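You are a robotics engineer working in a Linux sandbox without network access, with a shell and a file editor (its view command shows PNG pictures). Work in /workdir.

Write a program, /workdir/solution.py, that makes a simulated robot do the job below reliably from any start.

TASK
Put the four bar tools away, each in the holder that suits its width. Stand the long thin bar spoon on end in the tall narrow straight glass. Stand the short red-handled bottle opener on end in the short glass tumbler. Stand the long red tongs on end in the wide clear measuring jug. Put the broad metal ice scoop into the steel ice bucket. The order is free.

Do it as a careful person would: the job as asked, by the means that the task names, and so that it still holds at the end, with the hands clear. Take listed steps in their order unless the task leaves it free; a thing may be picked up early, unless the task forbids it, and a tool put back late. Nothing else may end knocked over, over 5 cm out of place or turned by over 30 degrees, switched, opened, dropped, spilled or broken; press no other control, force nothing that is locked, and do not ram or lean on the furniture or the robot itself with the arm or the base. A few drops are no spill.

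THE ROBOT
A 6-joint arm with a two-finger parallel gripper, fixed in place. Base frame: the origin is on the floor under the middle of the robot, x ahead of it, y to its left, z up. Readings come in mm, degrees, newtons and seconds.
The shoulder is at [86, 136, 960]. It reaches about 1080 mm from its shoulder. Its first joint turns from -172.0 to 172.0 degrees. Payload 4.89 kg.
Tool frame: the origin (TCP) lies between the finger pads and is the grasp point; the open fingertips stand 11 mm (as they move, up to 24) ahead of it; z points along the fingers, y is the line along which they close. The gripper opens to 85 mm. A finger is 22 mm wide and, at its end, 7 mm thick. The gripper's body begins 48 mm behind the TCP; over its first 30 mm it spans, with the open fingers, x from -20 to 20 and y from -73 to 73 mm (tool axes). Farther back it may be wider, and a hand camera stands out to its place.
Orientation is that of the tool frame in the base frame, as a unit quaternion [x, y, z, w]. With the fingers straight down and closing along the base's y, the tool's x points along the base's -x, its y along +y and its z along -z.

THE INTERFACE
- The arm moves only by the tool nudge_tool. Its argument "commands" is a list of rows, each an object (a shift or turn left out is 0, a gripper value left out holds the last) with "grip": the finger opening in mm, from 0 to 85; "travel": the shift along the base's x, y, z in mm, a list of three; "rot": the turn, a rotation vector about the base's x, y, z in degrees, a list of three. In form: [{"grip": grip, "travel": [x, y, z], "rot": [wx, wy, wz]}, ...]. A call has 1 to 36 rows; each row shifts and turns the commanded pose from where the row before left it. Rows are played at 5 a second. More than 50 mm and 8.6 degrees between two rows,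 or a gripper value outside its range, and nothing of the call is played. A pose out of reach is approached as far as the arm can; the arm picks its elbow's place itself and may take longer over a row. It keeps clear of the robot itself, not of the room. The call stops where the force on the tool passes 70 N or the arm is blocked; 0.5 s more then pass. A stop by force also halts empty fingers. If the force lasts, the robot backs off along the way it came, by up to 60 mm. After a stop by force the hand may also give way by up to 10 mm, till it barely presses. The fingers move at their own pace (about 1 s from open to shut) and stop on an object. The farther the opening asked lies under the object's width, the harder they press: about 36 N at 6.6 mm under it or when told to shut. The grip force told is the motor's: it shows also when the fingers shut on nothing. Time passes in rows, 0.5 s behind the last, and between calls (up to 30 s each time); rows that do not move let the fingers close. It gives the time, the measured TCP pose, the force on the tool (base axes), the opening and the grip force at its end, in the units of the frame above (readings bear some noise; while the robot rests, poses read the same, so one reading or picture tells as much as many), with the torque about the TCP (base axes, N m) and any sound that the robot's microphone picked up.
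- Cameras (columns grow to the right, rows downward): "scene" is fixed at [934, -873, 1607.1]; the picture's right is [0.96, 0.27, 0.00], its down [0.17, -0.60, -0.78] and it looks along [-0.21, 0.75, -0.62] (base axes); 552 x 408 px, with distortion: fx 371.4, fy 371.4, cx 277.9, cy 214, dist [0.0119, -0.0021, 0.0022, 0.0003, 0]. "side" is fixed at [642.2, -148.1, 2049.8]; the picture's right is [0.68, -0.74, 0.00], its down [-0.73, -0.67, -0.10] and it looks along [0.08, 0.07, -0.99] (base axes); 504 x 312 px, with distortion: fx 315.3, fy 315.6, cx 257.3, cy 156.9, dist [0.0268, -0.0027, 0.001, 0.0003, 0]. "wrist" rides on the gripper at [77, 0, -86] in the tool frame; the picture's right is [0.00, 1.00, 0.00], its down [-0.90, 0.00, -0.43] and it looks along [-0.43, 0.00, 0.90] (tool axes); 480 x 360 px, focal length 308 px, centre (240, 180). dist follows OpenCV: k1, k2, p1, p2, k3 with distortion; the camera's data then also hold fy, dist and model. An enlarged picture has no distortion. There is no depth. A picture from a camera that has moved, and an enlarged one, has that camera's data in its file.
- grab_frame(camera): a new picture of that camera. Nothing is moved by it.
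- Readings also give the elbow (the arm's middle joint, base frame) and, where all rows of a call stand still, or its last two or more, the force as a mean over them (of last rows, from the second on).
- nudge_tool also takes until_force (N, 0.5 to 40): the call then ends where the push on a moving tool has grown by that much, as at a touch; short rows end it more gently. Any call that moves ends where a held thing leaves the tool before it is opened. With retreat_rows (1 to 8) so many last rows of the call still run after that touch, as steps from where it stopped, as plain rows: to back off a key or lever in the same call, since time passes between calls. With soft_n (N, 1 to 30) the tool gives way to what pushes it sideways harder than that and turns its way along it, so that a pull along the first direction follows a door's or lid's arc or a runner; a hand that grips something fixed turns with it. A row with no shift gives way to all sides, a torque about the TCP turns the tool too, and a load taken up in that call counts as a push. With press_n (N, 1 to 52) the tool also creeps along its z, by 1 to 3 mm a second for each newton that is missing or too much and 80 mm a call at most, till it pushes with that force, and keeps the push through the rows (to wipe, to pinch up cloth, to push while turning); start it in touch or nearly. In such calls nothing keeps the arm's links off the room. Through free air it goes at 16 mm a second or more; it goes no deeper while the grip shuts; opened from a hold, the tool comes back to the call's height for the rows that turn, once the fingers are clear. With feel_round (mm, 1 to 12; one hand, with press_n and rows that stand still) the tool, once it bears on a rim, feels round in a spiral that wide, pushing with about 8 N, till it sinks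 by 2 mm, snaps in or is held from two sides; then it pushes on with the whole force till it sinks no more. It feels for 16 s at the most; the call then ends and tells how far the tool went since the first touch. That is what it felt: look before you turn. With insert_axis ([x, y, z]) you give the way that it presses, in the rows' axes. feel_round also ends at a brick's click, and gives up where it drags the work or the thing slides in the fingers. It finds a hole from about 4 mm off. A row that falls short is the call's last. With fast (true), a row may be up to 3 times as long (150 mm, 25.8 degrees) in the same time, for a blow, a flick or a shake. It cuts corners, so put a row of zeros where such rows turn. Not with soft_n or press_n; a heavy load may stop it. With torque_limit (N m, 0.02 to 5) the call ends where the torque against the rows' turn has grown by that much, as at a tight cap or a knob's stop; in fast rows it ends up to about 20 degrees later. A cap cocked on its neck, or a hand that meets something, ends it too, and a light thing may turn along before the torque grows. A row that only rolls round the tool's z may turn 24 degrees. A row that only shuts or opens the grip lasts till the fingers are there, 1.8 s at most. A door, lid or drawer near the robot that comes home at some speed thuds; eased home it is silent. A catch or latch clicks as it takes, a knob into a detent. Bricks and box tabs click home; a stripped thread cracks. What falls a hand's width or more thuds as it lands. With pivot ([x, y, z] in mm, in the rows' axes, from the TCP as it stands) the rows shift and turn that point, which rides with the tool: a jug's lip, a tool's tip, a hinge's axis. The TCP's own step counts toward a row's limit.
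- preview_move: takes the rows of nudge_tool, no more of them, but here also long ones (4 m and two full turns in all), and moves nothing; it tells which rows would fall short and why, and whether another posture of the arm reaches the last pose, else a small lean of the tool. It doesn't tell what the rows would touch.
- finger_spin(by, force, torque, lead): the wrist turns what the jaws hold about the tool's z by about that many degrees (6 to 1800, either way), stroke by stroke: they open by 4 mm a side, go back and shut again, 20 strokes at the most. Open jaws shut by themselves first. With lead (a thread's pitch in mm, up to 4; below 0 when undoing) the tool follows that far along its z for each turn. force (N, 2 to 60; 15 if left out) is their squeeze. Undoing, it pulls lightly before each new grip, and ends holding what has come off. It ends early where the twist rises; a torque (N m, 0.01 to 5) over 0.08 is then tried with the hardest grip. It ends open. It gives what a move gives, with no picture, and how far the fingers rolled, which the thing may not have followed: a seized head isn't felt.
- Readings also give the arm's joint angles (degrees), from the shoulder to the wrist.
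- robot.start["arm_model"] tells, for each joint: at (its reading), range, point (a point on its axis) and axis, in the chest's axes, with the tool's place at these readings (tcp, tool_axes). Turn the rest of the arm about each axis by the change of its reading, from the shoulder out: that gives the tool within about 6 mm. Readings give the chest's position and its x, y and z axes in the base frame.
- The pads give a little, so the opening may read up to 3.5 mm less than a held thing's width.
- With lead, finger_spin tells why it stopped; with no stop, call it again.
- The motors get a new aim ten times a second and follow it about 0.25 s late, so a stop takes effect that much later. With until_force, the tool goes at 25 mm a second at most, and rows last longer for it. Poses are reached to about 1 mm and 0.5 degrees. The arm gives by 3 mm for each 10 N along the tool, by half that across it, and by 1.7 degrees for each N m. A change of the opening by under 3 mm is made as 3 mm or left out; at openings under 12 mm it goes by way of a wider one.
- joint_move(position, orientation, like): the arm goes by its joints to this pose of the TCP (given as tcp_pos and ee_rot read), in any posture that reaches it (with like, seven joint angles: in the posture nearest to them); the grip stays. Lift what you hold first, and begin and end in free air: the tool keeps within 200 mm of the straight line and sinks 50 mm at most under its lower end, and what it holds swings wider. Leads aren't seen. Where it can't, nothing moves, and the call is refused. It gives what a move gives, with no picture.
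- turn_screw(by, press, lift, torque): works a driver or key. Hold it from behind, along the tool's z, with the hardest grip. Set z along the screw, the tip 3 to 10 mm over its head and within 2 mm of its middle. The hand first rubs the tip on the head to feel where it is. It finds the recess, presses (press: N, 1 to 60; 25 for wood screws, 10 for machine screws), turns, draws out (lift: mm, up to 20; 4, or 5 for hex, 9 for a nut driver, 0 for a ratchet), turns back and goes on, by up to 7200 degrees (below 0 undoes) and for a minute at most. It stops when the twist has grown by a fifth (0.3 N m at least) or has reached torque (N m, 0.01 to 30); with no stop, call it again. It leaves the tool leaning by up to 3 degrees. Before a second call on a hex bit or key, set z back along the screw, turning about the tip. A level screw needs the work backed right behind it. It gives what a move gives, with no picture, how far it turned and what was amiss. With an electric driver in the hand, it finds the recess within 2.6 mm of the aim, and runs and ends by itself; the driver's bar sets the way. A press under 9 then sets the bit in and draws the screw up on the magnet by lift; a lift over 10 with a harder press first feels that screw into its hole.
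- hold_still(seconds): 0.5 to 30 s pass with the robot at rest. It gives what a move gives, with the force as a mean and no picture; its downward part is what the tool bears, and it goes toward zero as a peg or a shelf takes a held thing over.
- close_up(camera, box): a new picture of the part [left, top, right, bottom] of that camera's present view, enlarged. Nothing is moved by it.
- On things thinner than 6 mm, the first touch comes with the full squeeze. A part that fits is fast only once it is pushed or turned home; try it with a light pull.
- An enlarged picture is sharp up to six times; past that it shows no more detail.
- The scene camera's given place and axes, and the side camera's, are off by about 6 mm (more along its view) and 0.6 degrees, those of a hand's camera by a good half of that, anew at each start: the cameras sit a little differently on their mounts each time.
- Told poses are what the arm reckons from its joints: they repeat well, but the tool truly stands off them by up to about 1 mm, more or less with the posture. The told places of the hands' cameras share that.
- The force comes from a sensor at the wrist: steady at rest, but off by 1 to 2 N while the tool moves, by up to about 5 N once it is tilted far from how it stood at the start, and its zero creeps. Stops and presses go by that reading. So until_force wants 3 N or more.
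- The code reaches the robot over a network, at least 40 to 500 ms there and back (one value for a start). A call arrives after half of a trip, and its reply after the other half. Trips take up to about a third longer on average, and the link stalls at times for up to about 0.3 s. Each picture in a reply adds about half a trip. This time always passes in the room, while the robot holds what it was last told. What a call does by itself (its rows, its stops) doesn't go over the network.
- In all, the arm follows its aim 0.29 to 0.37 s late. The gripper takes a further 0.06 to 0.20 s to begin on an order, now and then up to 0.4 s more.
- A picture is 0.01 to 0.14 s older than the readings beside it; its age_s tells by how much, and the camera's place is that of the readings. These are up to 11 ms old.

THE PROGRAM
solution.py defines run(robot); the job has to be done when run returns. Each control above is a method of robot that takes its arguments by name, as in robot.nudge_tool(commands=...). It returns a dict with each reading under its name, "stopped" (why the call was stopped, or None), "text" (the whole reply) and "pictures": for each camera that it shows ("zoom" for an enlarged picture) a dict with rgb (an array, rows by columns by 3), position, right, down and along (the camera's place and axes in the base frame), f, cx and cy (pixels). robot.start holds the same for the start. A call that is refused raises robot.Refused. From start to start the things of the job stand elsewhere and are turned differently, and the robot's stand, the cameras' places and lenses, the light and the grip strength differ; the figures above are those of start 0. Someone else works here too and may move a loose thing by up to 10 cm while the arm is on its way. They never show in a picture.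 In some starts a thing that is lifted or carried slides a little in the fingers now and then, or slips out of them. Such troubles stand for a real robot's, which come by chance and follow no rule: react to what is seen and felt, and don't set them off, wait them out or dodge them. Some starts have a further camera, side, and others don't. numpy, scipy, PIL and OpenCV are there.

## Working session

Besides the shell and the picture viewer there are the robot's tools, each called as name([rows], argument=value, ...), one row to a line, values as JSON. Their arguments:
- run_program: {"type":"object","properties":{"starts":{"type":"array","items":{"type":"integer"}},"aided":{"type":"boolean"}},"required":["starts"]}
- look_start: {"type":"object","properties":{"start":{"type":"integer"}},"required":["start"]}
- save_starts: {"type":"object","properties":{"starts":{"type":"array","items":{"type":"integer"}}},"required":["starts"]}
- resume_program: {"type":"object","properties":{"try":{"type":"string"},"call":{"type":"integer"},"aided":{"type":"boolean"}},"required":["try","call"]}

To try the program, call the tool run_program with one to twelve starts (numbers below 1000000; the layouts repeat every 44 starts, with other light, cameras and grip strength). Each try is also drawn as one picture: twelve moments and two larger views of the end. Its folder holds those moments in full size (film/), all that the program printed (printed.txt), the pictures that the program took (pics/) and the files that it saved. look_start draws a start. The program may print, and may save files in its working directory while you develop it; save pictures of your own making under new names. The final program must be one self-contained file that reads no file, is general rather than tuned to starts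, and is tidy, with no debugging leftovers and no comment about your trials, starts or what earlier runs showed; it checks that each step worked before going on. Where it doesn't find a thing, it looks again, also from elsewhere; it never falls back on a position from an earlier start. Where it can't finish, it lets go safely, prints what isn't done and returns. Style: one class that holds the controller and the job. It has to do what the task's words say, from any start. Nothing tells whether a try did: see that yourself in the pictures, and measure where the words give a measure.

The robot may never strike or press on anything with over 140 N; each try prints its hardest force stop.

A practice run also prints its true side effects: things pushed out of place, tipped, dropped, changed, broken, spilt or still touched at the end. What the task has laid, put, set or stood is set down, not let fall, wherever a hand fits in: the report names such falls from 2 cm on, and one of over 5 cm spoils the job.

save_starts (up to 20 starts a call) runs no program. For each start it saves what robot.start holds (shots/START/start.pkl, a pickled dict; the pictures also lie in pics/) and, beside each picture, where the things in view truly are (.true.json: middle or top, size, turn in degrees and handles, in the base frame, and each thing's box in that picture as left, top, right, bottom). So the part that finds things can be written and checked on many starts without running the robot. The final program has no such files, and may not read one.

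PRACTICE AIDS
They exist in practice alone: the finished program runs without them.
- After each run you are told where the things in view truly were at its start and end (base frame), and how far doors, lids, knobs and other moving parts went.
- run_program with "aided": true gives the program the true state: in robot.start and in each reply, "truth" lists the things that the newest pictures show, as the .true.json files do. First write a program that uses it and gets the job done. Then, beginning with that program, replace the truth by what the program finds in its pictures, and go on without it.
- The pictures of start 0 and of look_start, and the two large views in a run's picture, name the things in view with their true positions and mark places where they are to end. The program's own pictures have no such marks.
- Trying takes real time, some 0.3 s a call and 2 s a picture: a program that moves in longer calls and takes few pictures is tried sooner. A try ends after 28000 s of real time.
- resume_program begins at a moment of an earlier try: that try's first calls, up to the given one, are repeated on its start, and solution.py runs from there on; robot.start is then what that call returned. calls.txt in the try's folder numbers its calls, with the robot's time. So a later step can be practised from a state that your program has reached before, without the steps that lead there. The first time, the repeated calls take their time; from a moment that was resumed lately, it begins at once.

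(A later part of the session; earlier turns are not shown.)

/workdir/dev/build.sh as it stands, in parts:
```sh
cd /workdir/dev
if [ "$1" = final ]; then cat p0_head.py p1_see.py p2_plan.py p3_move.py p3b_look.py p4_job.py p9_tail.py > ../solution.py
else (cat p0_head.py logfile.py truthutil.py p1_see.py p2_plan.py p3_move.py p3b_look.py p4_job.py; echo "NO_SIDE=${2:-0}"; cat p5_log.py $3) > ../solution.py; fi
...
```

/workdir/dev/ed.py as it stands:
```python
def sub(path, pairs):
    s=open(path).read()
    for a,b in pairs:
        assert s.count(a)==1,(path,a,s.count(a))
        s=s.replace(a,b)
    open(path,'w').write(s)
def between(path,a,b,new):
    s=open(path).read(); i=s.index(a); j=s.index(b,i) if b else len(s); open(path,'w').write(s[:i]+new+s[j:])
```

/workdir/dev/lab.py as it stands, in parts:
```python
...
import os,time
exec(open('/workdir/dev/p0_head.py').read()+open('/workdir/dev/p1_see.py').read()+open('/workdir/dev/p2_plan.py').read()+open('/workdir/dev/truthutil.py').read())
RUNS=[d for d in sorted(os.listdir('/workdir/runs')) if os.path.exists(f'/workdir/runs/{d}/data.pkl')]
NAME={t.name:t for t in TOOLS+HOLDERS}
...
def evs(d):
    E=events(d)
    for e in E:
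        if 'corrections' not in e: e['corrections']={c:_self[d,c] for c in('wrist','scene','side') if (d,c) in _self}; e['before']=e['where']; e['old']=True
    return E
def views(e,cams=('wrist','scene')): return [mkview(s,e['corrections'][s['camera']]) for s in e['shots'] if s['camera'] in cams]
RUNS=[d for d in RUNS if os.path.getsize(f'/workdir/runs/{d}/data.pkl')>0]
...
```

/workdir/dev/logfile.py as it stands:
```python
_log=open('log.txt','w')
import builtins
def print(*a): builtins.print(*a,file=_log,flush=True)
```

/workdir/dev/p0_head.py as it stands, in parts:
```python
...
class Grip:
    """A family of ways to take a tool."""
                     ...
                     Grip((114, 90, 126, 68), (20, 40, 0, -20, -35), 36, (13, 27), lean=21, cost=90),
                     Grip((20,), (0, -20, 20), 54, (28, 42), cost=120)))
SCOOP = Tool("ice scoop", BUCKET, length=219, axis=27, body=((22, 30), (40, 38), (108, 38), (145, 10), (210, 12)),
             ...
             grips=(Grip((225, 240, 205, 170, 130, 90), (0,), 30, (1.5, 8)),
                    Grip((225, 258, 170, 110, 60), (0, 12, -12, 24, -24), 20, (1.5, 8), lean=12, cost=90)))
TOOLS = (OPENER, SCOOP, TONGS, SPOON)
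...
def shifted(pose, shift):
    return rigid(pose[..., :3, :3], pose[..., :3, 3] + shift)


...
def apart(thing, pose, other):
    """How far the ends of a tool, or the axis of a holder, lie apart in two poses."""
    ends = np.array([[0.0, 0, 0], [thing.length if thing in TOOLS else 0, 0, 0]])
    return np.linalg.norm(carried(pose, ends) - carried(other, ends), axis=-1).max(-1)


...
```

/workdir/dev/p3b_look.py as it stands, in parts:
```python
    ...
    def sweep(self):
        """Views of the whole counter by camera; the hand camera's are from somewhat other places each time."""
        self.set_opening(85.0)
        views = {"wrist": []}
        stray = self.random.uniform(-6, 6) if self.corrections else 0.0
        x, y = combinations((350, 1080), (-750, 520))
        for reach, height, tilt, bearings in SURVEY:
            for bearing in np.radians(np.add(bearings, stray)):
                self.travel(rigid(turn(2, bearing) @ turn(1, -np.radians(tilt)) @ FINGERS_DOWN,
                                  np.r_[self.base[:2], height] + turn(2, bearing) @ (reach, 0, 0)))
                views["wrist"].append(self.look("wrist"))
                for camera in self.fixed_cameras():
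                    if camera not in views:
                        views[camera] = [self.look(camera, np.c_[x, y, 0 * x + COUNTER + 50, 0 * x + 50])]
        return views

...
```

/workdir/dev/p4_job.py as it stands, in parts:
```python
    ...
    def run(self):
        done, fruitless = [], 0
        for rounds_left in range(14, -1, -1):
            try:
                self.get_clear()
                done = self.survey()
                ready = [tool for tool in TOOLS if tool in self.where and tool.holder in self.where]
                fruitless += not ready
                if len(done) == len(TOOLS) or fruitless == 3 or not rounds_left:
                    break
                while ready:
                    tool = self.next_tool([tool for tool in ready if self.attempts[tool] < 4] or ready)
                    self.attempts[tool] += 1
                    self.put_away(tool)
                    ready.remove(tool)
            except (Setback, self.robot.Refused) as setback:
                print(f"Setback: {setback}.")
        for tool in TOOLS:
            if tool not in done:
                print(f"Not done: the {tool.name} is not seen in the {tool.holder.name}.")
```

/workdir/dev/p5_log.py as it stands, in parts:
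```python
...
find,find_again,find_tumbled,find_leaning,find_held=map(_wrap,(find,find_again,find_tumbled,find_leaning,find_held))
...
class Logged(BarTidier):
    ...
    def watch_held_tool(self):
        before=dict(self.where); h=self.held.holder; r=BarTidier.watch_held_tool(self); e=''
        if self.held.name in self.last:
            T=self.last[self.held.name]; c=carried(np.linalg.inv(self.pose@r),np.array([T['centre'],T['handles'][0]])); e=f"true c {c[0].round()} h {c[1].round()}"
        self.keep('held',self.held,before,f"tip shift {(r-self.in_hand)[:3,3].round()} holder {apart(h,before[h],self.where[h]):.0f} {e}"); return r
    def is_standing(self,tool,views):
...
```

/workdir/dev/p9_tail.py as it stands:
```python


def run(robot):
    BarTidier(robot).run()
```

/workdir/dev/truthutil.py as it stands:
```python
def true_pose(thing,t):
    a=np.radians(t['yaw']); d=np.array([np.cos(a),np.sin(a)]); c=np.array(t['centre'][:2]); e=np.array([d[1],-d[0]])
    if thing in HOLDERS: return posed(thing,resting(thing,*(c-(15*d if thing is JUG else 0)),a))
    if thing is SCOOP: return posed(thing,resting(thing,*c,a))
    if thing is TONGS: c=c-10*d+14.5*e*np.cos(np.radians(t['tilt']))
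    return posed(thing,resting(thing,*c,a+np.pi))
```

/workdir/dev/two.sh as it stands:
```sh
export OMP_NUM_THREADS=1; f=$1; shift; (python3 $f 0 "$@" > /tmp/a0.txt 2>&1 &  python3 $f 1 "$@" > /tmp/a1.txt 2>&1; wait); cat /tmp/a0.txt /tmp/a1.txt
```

run_program(starts=[31,32,34,36], aided=true)

```text
start 31: the program ran to its end; ended at 716 s after 293 calls; force stops 0; side effects: none; picture: runs/015_start31/film.png
truly, at the start (base frame, mm): bar spoon middle [427.0, -320.0, 854.0], turned 139.0 degrees; tall glass middle [908.0, -330.0, 925.0], turned -33.0 degrees; bottle opener middle [408.0, -83.0, 862.0], turned -11.0 degrees; tumbler middle [734.0, -241.0, 896.0], turned -14.0 degrees; tongs middle [581.0, -29.0, 865.0], turned -82.0 degrees; measuring jug middle [786.0, 14.0, 922.0], turned 28.0 degrees; ice scoop middle [536.0, 357.0, 871.0], turned -103.0 degrees; ice bucket middle [897.0, 333.0, 945.0], turned -25.0 degrees
truly, at the end (base frame, mm): bar spoon middle [882.0, -330.0, 999.0], turned -4.0 degrees; tall glass middle [908.0, -330.0, 925.0], turned -33.0 degrees; bottle opener middle [728.0, -252.0, 921.0], turned 53.0 degrees; tumbler middle [734.0, -241.0, 896.0], turned -14.0 degrees; tongs middle [794.0, 43.0, 987.0], turned -93.0 degrees; measuring jug middle [786.0, 14.0, 922.0], turned 28.0 degrees; ice scoop middle [865.0, 324.0, 950.0], turned -169.0 degrees; ice bucket middle [896.0, 333.0, 945.0], turned -24.0 degrees; ice bucket handle middle [869.0, 275.0, 1017.0], turned to 93.0 degrees (shut 93.0, open -93.0); gantry whisky push bar middle [1023.0, 285.0, 1019.0], slid to -0.0 (shut 0.0, open 12.0); gantry gin push bar middle [1023.0, 440.0, 1019.0], slid to -0.0 (shut 0.0, open 12.0); gantry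 curacao push bar middle [1024.0, 130.0, 1019.0], slid to -0.0 (shut 0.0, open 12.0)
truly, parts that move: ice bucket handle turns from 93 (shut) to -93 (open) degrees: 93 at the start, 93 to 93 on the way, 93 at the end; gantry curacao push bar slides from 0 (shut) to 12 (open) mm: -0 at the start, -0 to -0 on the way, -0 at the end; sugar syrup pump slides from 0 (shut) to 18 (open) mm: -0 at the start, -0 to -0 on the way, -0 at the end; lime cordial pump slides from 0 (shut) to 18 (open) mm: -0 at the start, -0 to -0 on the way, -0 at the end; bar power switch turns from 0 (shut) to 90 (open) degrees: 90 at the start, 90 to 90 on the way, 90 at the end; gantry whisky push bar slides from 0 (shut) to 12 (open) mm: -0 at the start, -0 to -0 on the way, -0 at the end; gantry gin push bar slides from 0 (shut) to 12 (open) mm: -0 at the start, -0 to -0 on the way, -0 at the end

start 32: the program ran to its end; ended at 415 s after 196 calls; force stops 0; side effects: none; picture: runs/015_start32/film.png
truly, at the start (base frame, mm): bar spoon middle [583.0, -436.0, 854.0], turned -1.0 degrees; tall glass middle [912.0, -404.0, 925.0], turned -154.0 degrees; bottle opener middle [692.0, -224.0, 862.0], turned -147.0 degrees; tumbler middle [1020.0, -388.0, 896.0], turned 167.0 degrees; tongs middle [637.0, -66.0, 865.0], turned 6.0 degrees; measuring jug middle [886.0, -206.0, 922.0], turned 111.0 degrees; ice scoop middle [682.0, 223.0, 871.0], turned -3.0 degrees; ice bucket middle [983.0, 329.0, 945.0], turned 145.0 degrees
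truly, at the end (base frame, mm): bar spoon middle [886.0, -402.0, 999.0], turned -4.0 degrees; tall glass middle [912.0, -404.0, 925.0], turned -154.0 degrees; bottle opener middle [1008.0, -385.0, 920.0], turned -6.0 degrees; tumbler middle [1020.0, -388.0, 896.0], turned 167.0 degrees; tongs middle [853.0, -200.0, 987.0], turned -39.0 degrees; measuring jug middle [886.0, -206.0, 922.0], turned 111.0 degrees; ice scoop middle [947.0, 324.0, 952.0], turned -177.0 degrees; ice bucket middle [983.0, 329.0, 945.0], turned 145.0 degrees; ice bucket handle middle [1020.0, 381.0, 1017.0], turned to 93.0 degrees (shut 93.0, open -93.0); gantry gin push bar middle [1173.0, 340.0, 1019.0], slid to -0.0 (shut 0.0, open 12.0); gantry whisky push bar middle [1173.0, 185.0, 1019.0], slid to -0.0 (shut 0.0, open 12.0); gantry curacao push bar middle [1174.0, 30.0, 1019.0], slid to -0.0 (shut 0.0, open 12.0)
truly, parts that move: lime cordial pump slides from 0 (shut) to 18 (open) mm: -0 at the start, -0 to -0 on the way, -0 at the end; sugar syrup pump slides from 0 (shut) to 18 (open) mm: -0 at the start, -0 to -0 on the way, -0 at the end; gantry curacao push bar slides from 0 (shut) to 12 (open) mm: -0 at the start, -0 to -0 on the way, -0 at the end; ice bucket handle turns from 93 (shut) to -93 (open) degrees: 93 at the start, 93 to 93 on the way, 93 at the end; gantry whisky push bar slides from 0 (shut) to 12 (open) mm: -0 at the start, -0 to -0 on the way, -0 at the end; gantry gin push bar slides from 0 (shut) to 12 (open) mm: -0 at the start, -0 to -0 on the way, -0 at the end

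start 34: the program ran to its end; ended at 510 s after 254 calls; force stops 0; side effects: none; picture: runs/015_start34/film.png
truly, at the start (base frame, mm): bar spoon middle [622.0, -343.0, 854.0], turned 74.0 degrees; tall glass middle [906.0, -388.0, 925.0], turned 15.0 degrees; bottle opener middle [475.0, 41.0, 862.0], turned -105.0 degrees; tumbler middle [722.0, -116.0, 896.0], turned 98.0 degrees; tongs middle [648.0, 128.0, 865.0], turned 77.0 degrees; measuring jug middle [871.0, 50.0, 922.0], turned 175.0 degrees; ice scoop middle [707.0, 463.0, 871.0], turned -84.0 degrees; ice bucket middle [890.0, 451.0, 945.0], turned 83.0 degrees
truly, at the end (base frame, mm): bar spoon middle [880.0, -388.0, 1000.0], turned 0.0 degrees; tall glass middle [906.0, -388.0, 925.0], turned 15.0 degrees; bottle opener middle [717.0, -123.0, 923.0], turned 47.0 degrees; tumbler middle [722.0, -116.0, 896.0], turned 98.0 degrees; tongs middle [842.0, 45.0, 989.0], turned -23.0 degrees; measuring jug middle [870.0, 50.0, 922.0], turned 174.0 degrees; ice scoop middle [855.0, 451.0, 952.0], turned -176.0 degrees; ice bucket middle [890.0, 451.0, 945.0], turned 83.0 degrees; ice bucket handle middle [953.0, 442.0, 1017.0], turned to 93.0 degrees (shut 93.0, open -93.0); gantry gin push bar middle [1073.0, 390.0, 1019.0], slid to -0.0 (shut 0.0, open 12.0); gantry whisky push bar middle [1073.0, 235.0, 1019.0], slid to -0.0 (shut 0.0, open 12.0)
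truly, parts that move: ice bucket handle turns from 93 (shut) to -93 (open) degrees: 93 at the start, 93 to 93 on the way, 93 at the end; sugar syrup pump slides from 0 (shut) to 18 (open) mm: -0 at the start, -0 to -0 on the way, -0 at the end; lime cordial pump slides from 0 (shut) to 18 (open) mm: -0 at the start, -0 to -0 on the way, -0 at the end; gantry curacao push bar slides from 0 (shut) to 12 (open) mm: -0 at the start, -0 to -0 on the way, -0 at the end; gantry whisky push bar slides from 0 (shut) to 12 (open) mm: -0 at the start, -0 to -0 on the way, -0 at the end; gantry gin push bar slides from 0 (shut) to 12 (open) mm: -0 at the start, -0 to -0 on the way, -0 at the end

start 36: the program ran to its end; ended at 516 s after 255 calls; force stops 0; side effects: none; picture: runs/015_start36/film.png
truly, at the start (base frame, mm): bar spoon middle [561.0, -500.0, 854.0], turned 122.0 degrees; tall glass middle [787.0, -407.0, 925.0], turned -34.0 degrees; bottle opener middle [503.0, -259.0, 862.0], turned 141.0 degrees; tumbler middle [932.0, -362.0, 896.0], turned 49.0 degrees; tongs middle [710.0, -109.0, 865.0], turned 130.0 degrees; measuring jug middle [980.0, -88.0, 922.0], turned -168.0 degrees; ice scoop middle [583.0, 215.0, 871.0], turned -71.0 degrees; ice bucket middle [959.0, 321.0, 945.0], turned -137.0 degrees
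truly, at the end (base frame, mm): bar spoon middle [809.0, -421.0, 999.0], turned 147.0 degrees; tall glass middle [787.0, -407.0, 925.0], turned -34.0 degrees; bottle opener middle [938.0, -369.0, 923.0], turned 122.0 degrees; tumbler middle [932.0, -362.0, 896.0], turned 49.0 degrees; tongs middle [959.0, -111.0, 988.0], turned 8.0 degrees; measuring jug middle [979.0, -89.0, 922.0], turned -169.0 degrees; ice scoop middle [925.0, 324.0, 951.0], turned 179.0 degrees; ice bucket middle [959.0, 321.0, 945.0], turned -137.0 degrees; ice bucket handle middle [916.0, 368.0, 1017.0], turned to 93.0 degrees (shut 93.0, open -93.0); gantry gin push bar middle [1123.0, 290.0, 1019.0], slid to -0.0 (shut 0.0, open 12.0); gantry whisky push bar middle [1123.0, 135.0, 1019.0], slid to -0.0 (shut 0.0, open 12.0); gantry curacao push bar middle [1124.0, -20.0, 1019.0], slid to -0.0 (shut 0.0, open 12.0)
truly, parts that move: ice bucket handle turns from 93 (shut) to -93 (open) degrees: 93 at the start, 93 to 93 on the way, 93 at the end; bar power switch turns from 0 (shut) to 90 (open) degrees: 90 at the start, 90 to 90 on the way, 90 at the end; lime cordial pump slides from 0 (shut) to 18 (open) mm: -0 at the start, -0 to -0 on the way, -0 at the end; sugar syrup pump slides from 0 (shut) to 18 (open) mm: -0 at the start, -0 to -0 on the way, -0 at the end; gantry curacao push bar slides from 0 (shut) to 12 (open) mm: -0 at the start, -0 to -0 on the way, -0 at the end; gantry gin push bar slides from 0 (shut) to 12 (open) mm: -0 at the start, -0 to -0 on the way, -0 at the end; gantry whisky push bar slides from 0 (shut) to 12 (open) mm: -0 at the start, -0 to -0 on the way, -0 at the end
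```

```bash
cd /workdir/runs; for d in 015*; do echo "## $d"; grep -E '^==|Setback|held|MOVED' $d/log.txt | sed 's/| find_again([a-z ]*)//; s/find_held([a-z]*)//; s/holder 0 //; s/tip shift//; s/ h \[.*\]//' | grep -v 'tilt 1[01][0-9]' | cut -c1-95; done
```

```text
## 015_start31
== bottle opener u 18.0 a 0.0 L lean -0.0 family 2 w 41.0
  110.9 14r  p[718. 181. 931.] F[0.2, 0.2, -0.3] g0.0 stopped in row 12: the held thing left t
Setback: the bottle opener slipped out of the fingers.
== bottle opener u 121.0 a 30.0 L lean -0.0 family 0 w 23.0
# 224 held pener  [-1.  0.  4.] true c [69.  1. -5.]  0.45  0.44
# 236 held pener  [ 3. -0. -1.] true c [66.  0. -4.]  0.38  0.38
== ice scoop u 96.0 a 0.0 U lean -0.0 family 2 w 73.4
  287.8 36r  p[586. 245. 967.] F[1.6, -0.4, -0.4] g46.1 stopped in row 28: the held thing left 
Setback: the ice scoop slipped out of the fingers.
== ice scoop u 194.0 a 42.0 U lean -0.0 family 0 w 22.0
# 396 held scoop  [ 3.  0. -5.] true c [106.  -4.  -9.]  0.31  0.21
# 413 held scoop  [0. 0. 0.] true c [107.  -3.  -9.]  0.33  0.02
  MOVED tongs [-14.  -3.   2.] to [567.0, -32.0, 867.0] yaw -82.0->-88.0 tilt 18
== tongs u 219.0 a 20.0 U lean 18.0 family 1 w 14.4
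  458.8 33r  p[ 600.  -14. 1062.] F[1.5, -1.1, -1.0] g0.0 stopped in row 23: the held thing lef
Setback: the tongs slipped out of the fingers.
  MOVED tongs [ 5. 18.  0.] to [531.0, -120.0, 865.0] yaw 165.0->159.0 tilt 0
== tongs u 171.0 a 20.0 U lean -0.0 family 0 w 13.0
# 572 held tongs  [-4.  0. 11.] true c [135.   2.   3.]  0.29  0.41
# 576 held tongs  [-2.  0. -0.] true c [134.   1.   3.]  0.29  0.44
# 589 held tongs  [-1.  0.  1.] true c [133.   2.   3.]  0.22  0.37
  MOVED tongs [23. 11. -3.] to [794.0, 43.0, 987.0] yaw -124.0->-93.0 tilt 71
== bar spoon u 265.0 a 24.0 U lean 0.0 family 1 w 4.0
# 629 held spoon  [-2.  0.  5.] true c [147.  -2.   0.]  0.44  0.37
# 643 held spoon  [-3.  0.  7.] true c [147.  -2.   3.]  0.47  0.39
## 015_start32
== bottle opener u 22.0 a -0.0 U lean 0.0 family 2 w 40.8
== bottle opener u 122.0 a 40.0 U lean -0.0 family 0 w 23.3
# 138 held pener  [ 0.  0. -9.] true c [62. -1. -6.]  0.38  0.28
# 141 held pener  [-0.  0.  1.] true c [63. -1. -6.]  0.40  0.28
# 150 held pener  [-2. -0. -1.] true c [62. -1. -5.]  0.44  0.24
== ice scoop u 95.0 a 0.0 U lean 0.0 family 2 w 73.7
== ice scoop u 195.0 a 42.0 U lean -0.0 family 0 w 22.1
# 230 held scoop  [ 4. -0.  4.] true c [113.  -4.  -8.]  0.24  0.19
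# 246 held scoop  [0. 0. 0.] true c [114.  -4.  -8.]  0.19  0.11
  MOVED tongs [  2. -20.   0.] to [639.0, -86.0, 865.0] yaw 6.0->-1.0 tilt 18
== tongs u 217.0 a 20.0 U lean -18.0 family 1 w 14.4
# 288 held tongs  [ 0. -0. -1.] true c [132.   1.  -1.]  0.41  0.39
# 300 held tongs  [-0.  0. -0.] true c [133.   1.  -2.]  0.36  0.37
== bar spoon u 233.0 a 24.0 U lean -0.0 family 1 w 4.3
# 337 held spoon  [-1. -0. -1.] true c [143.  -1.   3.]  0.50  0.36
# 340 held spoon  [ 1.  0. -1.] true c [143.  -1.   3.]  0.50  0.38
# 352 held spoon  [-0.  0. -0.] true c [144.  -1.   3.]  0.51  0.30
## 015_start34
== bottle opener u 132.0 a 20.0 L lean -21.0 family 1 w 21.7
# 98 held pener  [-0.  0.  7.] true c [69.  1.  3.]  0.42  0.39
# 100 held pener  [-1.  0.  1.] true c [70.  1.  4.]  0.43  0.38
# 110 held pener  [ 2. -0. -2.] true c [68.  1.  3.]  0.41  0.39
  MOVED bottle opener [-3.  3. -9.] to [717.0, -123.0, 923.0] yaw 54.0->47.0 tilt 54
== ice scoop u 210.0 a 35.0 U lean 36.0 family 1 w 22.4
# 148 held scoop  [-3.  0.  2.] true c [107.   1.  -6.]  0.34  0.26
# 163 held scoop  [0. 0. 0.] true c [108.   2.  -6.]  0.35  0.09
  MOVED tongs [14. -2.  2.] to [662.0, 126.0, 867.0] yaw 77.0->70.0 tilt 18
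== tongs u 220.0 a 20.0 U lean 18.0 family 1 w 14.4
# 211 held tongs  [ 1. -0. -1.] true c [136.   2.   1.]  0.40  0.40
# 223 held tongs  [1. 0. 0.] true c [138.   2.   1.]  0.36  0.35
Setback: the fingers missed the bar spoon.
Setback: the fingers missed the bar spoon.
== bar spoon u 225.0 a -0.0 U lean -0.0 family 0 w 4.2
# 435 held spoon  [-2.  0. -2.] true c [143.  -0.  -0.]  0.53  0.37
# 437 held spoon  [ 2. -0.  1.] true c [142.   0.   3.]  0.54  0.40
# 448 held spoon  [ 0.  0. -1.] true c [141.  -0.   3.]  0.54  0.33
## 015_start36
== bottle opener u 131.0 a 20.0 U lean 21.0 family 1 w 21.8
# 98 held pener  [-1. -0. 13.] true c [72. -1.  7.]  0.43  0.49
# 101 held pener  [-0.  0. -1.] true c [71. -0.  6.]  0.42  0.59
# 112 held pener  [-0.  0. -0.] true c [70.  0.  6.]  0.37  0.44
  MOVED bottle opener [ 0.  1. -8.] to [938.0, -369.0, 923.0] yaw 119.0->122.0 tilt 54
== ice scoop u 209.0 a 35.0 U lean 36.0 family 1 w 22.4
# 148 held scoop  [ 5. -0.  4.] true c [116.   0.  -5.]  0.30  0.25
# 152 held scoop  [-0.  0. -0.] true c [115.   0.  -4.]  0.30  0.27
# 168 held scoop  [1. 0. 1.] true c [116.   0.  -5.]  0.33  0.14
  MOVED tongs [12. 11.  2.] to [722.0, -98.0, 867.0] yaw 130.0->123.0 tilt 18
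== tongs u 220.0 a 20.0 U lean 18.0 family 1 w 14.4
# 210 held tongs  [2. 0. 2.] true c [137.   2.   2.]  0.22  0.45
# 223 held tongs  [-0.  0. -0.] true c [137.   2.   1.]  0.33  0.44
Setback: the fingers missed the bar spoon.
  MOVED bar spoon [5. 3. 0.] to [568.0, -496.0, 854.0] yaw 123.0->125.0 tilt 0
Setback: the fingers missed the bar spoon.
== bar spoon u 225.0 a 0.0 U lean -0.0 family 0 w 3.8
# 436 held spoon  [1. 0. 4.] true c [146.   0.   6.]  0.42  0.36
# 439 held spoon  [-0.  0. -9.] true c [145.  -1.   3.]  0.41  0.38
# 451 held spoon  [1. 0. 9.] true c [146.   0.   5.]  0.42  0.30
  MOVED bar spoon [10. -7. -9.] to [809.0, -421.0, 999.0] yaw 149.0->147.0 tilt 70
```

```bash
cd /workdir/dev; python3 - <<'EOF'
from ed import *
sub('p0_head.py',[("Grip((20,), (0, -20, 20), 54, (28, 42), cost=120)","Grip((20,), (0, -20, 20), 56, (30, 46), cost=120)"),
("(0, 12, -12, 24, -24), 20, (1.5, 8), lean=12, cost=90)","(0, 12, -12, 24, -24, 33, -33), 20, (1.5, 8), lean=4, cost=90)")])
EOF
sh two.sh t_room.py; cat > t_hold.py <<'EOF'
from lab import *
rng=np.random.default_rng(1)
for d in [r for r in RUNS if r[:3] in('013','015')][int(sys.argv[1])::2]:
    o=d[2:]; n={}
    for e in evs(d):
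        if e['tag']=='held':
            t=NAME[e['tool']]; h=t.holder; n[t]=n.get(t,0)+1
            if n[t]>1: continue
            P=true_pose(h,e['truth'][h.name]); o+=f' |{h.name[-3:]}'
            for cams in (('scene',),('scene','side')):
                a=rng.uniform(0,7); Q=shifted(P,rng.uniform(40,100)*np.array([np.cos(a),np.sin(a),0]))
                a,r=find_again(h,views(e,cams),Q,6); o+=f' {r:.2f}:{apart(h,a,P):.0f}'
    print(o)
EOF
sh two.sh t_hold.py
```

```text
{'bottle opener': '0/1158', 'ice scoop': '3/1252', 'tongs': '0/1262', 'bar spoon': '17/1298'}
{'bottle opener': '0/1076', 'ice scoop': '0/1239', 'tongs': '2/1228', 'bar spoon': '0/1267'}
3_start0 |ler 0.46:2 0.46:2 |ket 0.33:1 0.34:2 |jug 0.29:2 0.35:2 |ass 0.49:0 0.47:1
3_start21 |ler 0.45:4 0.54:2 |ket 0.28:1 0.35:2 |jug 0.27:2 0.37:2 |ass 0.37:3 0.50:2
3_start25 |ler 0.46:2 0.52:2 |ket 0.30:2 0.32:1 |jug 0.32:1 0.37:1 |ass 0.45:2 0.45:2
5_start31 |ler 0.44:2 0.45:2 |ket 0.29:1 0.31:1 |jug 0.20:2 0.29:0 |ass 0.32:6 0.44:1
5_start34 |ler 0.45:2 0.43:2 |ket 0.29:1 0.35:2 |jug 0.34:1 0.39:1 |ass 0.48:2 0.53:2
3_start17 |ler 0.46:1 0.46:1 |ket 0.26:2 0.33:1 |jug 0.31:0 0.38:1 |ass 0.45:3 0.40:3
3_start22 |ket 0.26:2 0.29:1 |jug 0.37:1 0.40:1 |ler 0.43:1 0.50:1 |ass 0.44:2 0.51:1
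3_start5 |ler 0.43:2 0.44:2 |ket 0.34:1 0.37:2 |jug 0.38:1 0.36:1 |ass 0.47:2 0.49:2
5_start32 |ler 0.40:2 0.40:2 |ket 0.01:86 0.25:1 |jug 0.42:2 0.41:2 |ass 0.46:1 0.49:1
5_start36 |ler 0.44:1 0.43:1 |ket 0.22:2 0.29:1 |jug 0.23:2 0.21:5 |ass 0.44:2 0.42:3
```

```bash
cd /workdir/dev; python3 - <<'EOF'
from ed import *
sub('p0_head.py',[("lean=4, cost=90","lean=7, cost=90")])
sub('p3b_look.py',[("stray = self.random.uniform(-6, 6) if self.corrections else 0.0","stray = self.random.uniform(-6, 6)")])
sub('p4_job.py',[("range(14, -1, -1)","range(19, -1, -1)")])
EOF
sh build.sh final; awk 'length>120{print FILENAME":"FNR": "length": "$0}' p0_head.py p1_see.py p2_plan.py p3_move.py p3b_look.py p4_job.py; wc ../solution.py; python3 -m pyflakes ../solution.py 2>&1 | head
```

```text
p0_head.py:67: 123: JUG = Holder("measuring jug", radius=59.5, height=145, floor=7, wall=2, taper=8, girth=60, lean=12, overhang=15, sure=0.22)
p0_head.py:68: 124: BUCKET = Holder("ice bucket", radius=90.5, height=190, floor=7, wall=5, taper=13, girth=103, lean=14, overhang=0, sure=0.16)
p1_see.py:121: 121:                 cv2.circle(cover, (round(u), round(v)), round(self.focal[0] * radius / z), float(z - radius - ahead), -1)
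p1_see.py:198: 124:     """Improves each start (a row of numbers) by random steps that shrink; returns the rows, best first, and their rates."""
p1_see.py:266: 121:         best, rates = climb(lambda tries: rate(tries, blur), best, np.multiply(steps, blur), 3 * np.count_nonzero(steps))
p1_see.py:285: 131:     near = settle(thing, views, place + np.c_[np.transpose(combinations(*[(-1.3 * error, 0, 1.3 * error)] * 2)), np.zeros((9, 4))],
p1_see.py:372: 122:                 drifts = [(middle(thing, pose) - centre, view.pose[:3, 3] - centre) for view, pose in zip(seen_in, poses)]
p1_see.py:375: 121:             total = total + sum(view.shows(OUTLINES[thing], pose, blur)[0].mean(1) for view, pose in zip(seen_in, poses))
p2_plan.py:86: 121:         """Least distance from spheres to a holder's wall, bail, handle and spout, and to a tool that may stand in it."""
p2_plan.py:271: 122:             totals.append(own * (2 if own == 500 else 1) + sum(cost(t) for t in tools if t is not tool) + 6 * len(totals))
p2_plan.py:319: 122:             return cost + ((self.drop_risk(poses) * steps).sum(-1) if load else 0) + 100 * fault + 50 * (fault > 0), fault
p3b_look.py:121: 123:         """Notes whether the held tool's holder has been moved; returns the tool's pose in the TCP's frame, as now seen."""
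 1249  8777 69120 ../solution.py
python3.13: No module named pyflakes
```

```bash
cd /workdir/dev; ls; cat build.sh; wc -l p*.py; awk 'length>120 {print FILENAME": "FNR": "length}' p[0-4]*.py
```

```text
build.sh
build_aided.sh
cal.pkl
calib.py
common.py
ed.py
ev.py
lab.py
logfile.py
mont.py
p0_head.py
p1_see.py
p2_plan.py
p3_move.py
p3b_look.py
p4_job.py
p5_aided.py
p5_log.py
p9_tail.py
room.pkl
room.py
self0.pkl
self1.pkl
short.sh
sum.sh
t.py
t_ev.py
t_find.py
t_find2.py
t_held.py
t_hold.py
t_lean.py
t_plan.py
t_room.py
t_scoop.py
t_survey.py
truthutil.py
two.sh
x_force.py
cd /workdir/dev
if [ "$1" = final ]; then cat p0_head.py p1_see.py p2_plan.py p3_move.py p3b_look.py p4_job.py p9_tail.py > ../solution.py
else (cat p0_head.py logfile.py truthutil.py p1_see.py p2_plan.py p3_move.py p3b_look.py p4_job.py; echo "NO_SIDE=${2:-0}"; cat p5_log.py $3) > ../solution.py; fi
python3 -m py_compile ../solution.py; rm -rf ../__pycache__
  219 p0_head.py
  384 p1_see.py
  339 p2_plan.py
   49 p3_move.py
  130 p3b_look.py
  124 p4_job.py
   79 p5_aided.py
   71 p5_log.py
    4 p9_tail.py
 1399 total
p0_head.py: 67: 123
p0_head.py: 68: 124
p1_see.py: 121: 121
p1_see.py: 198: 124
p1_see.py: 266: 121
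p1_see.py: 285: 131
p1_see.py: 372: 122
p1_see.py: 375: 121
p2_plan.py: 86: 121
p2_plan.py: 271: 122
p2_plan.py: 319: 122
p3b_look.py: 121: 123
```

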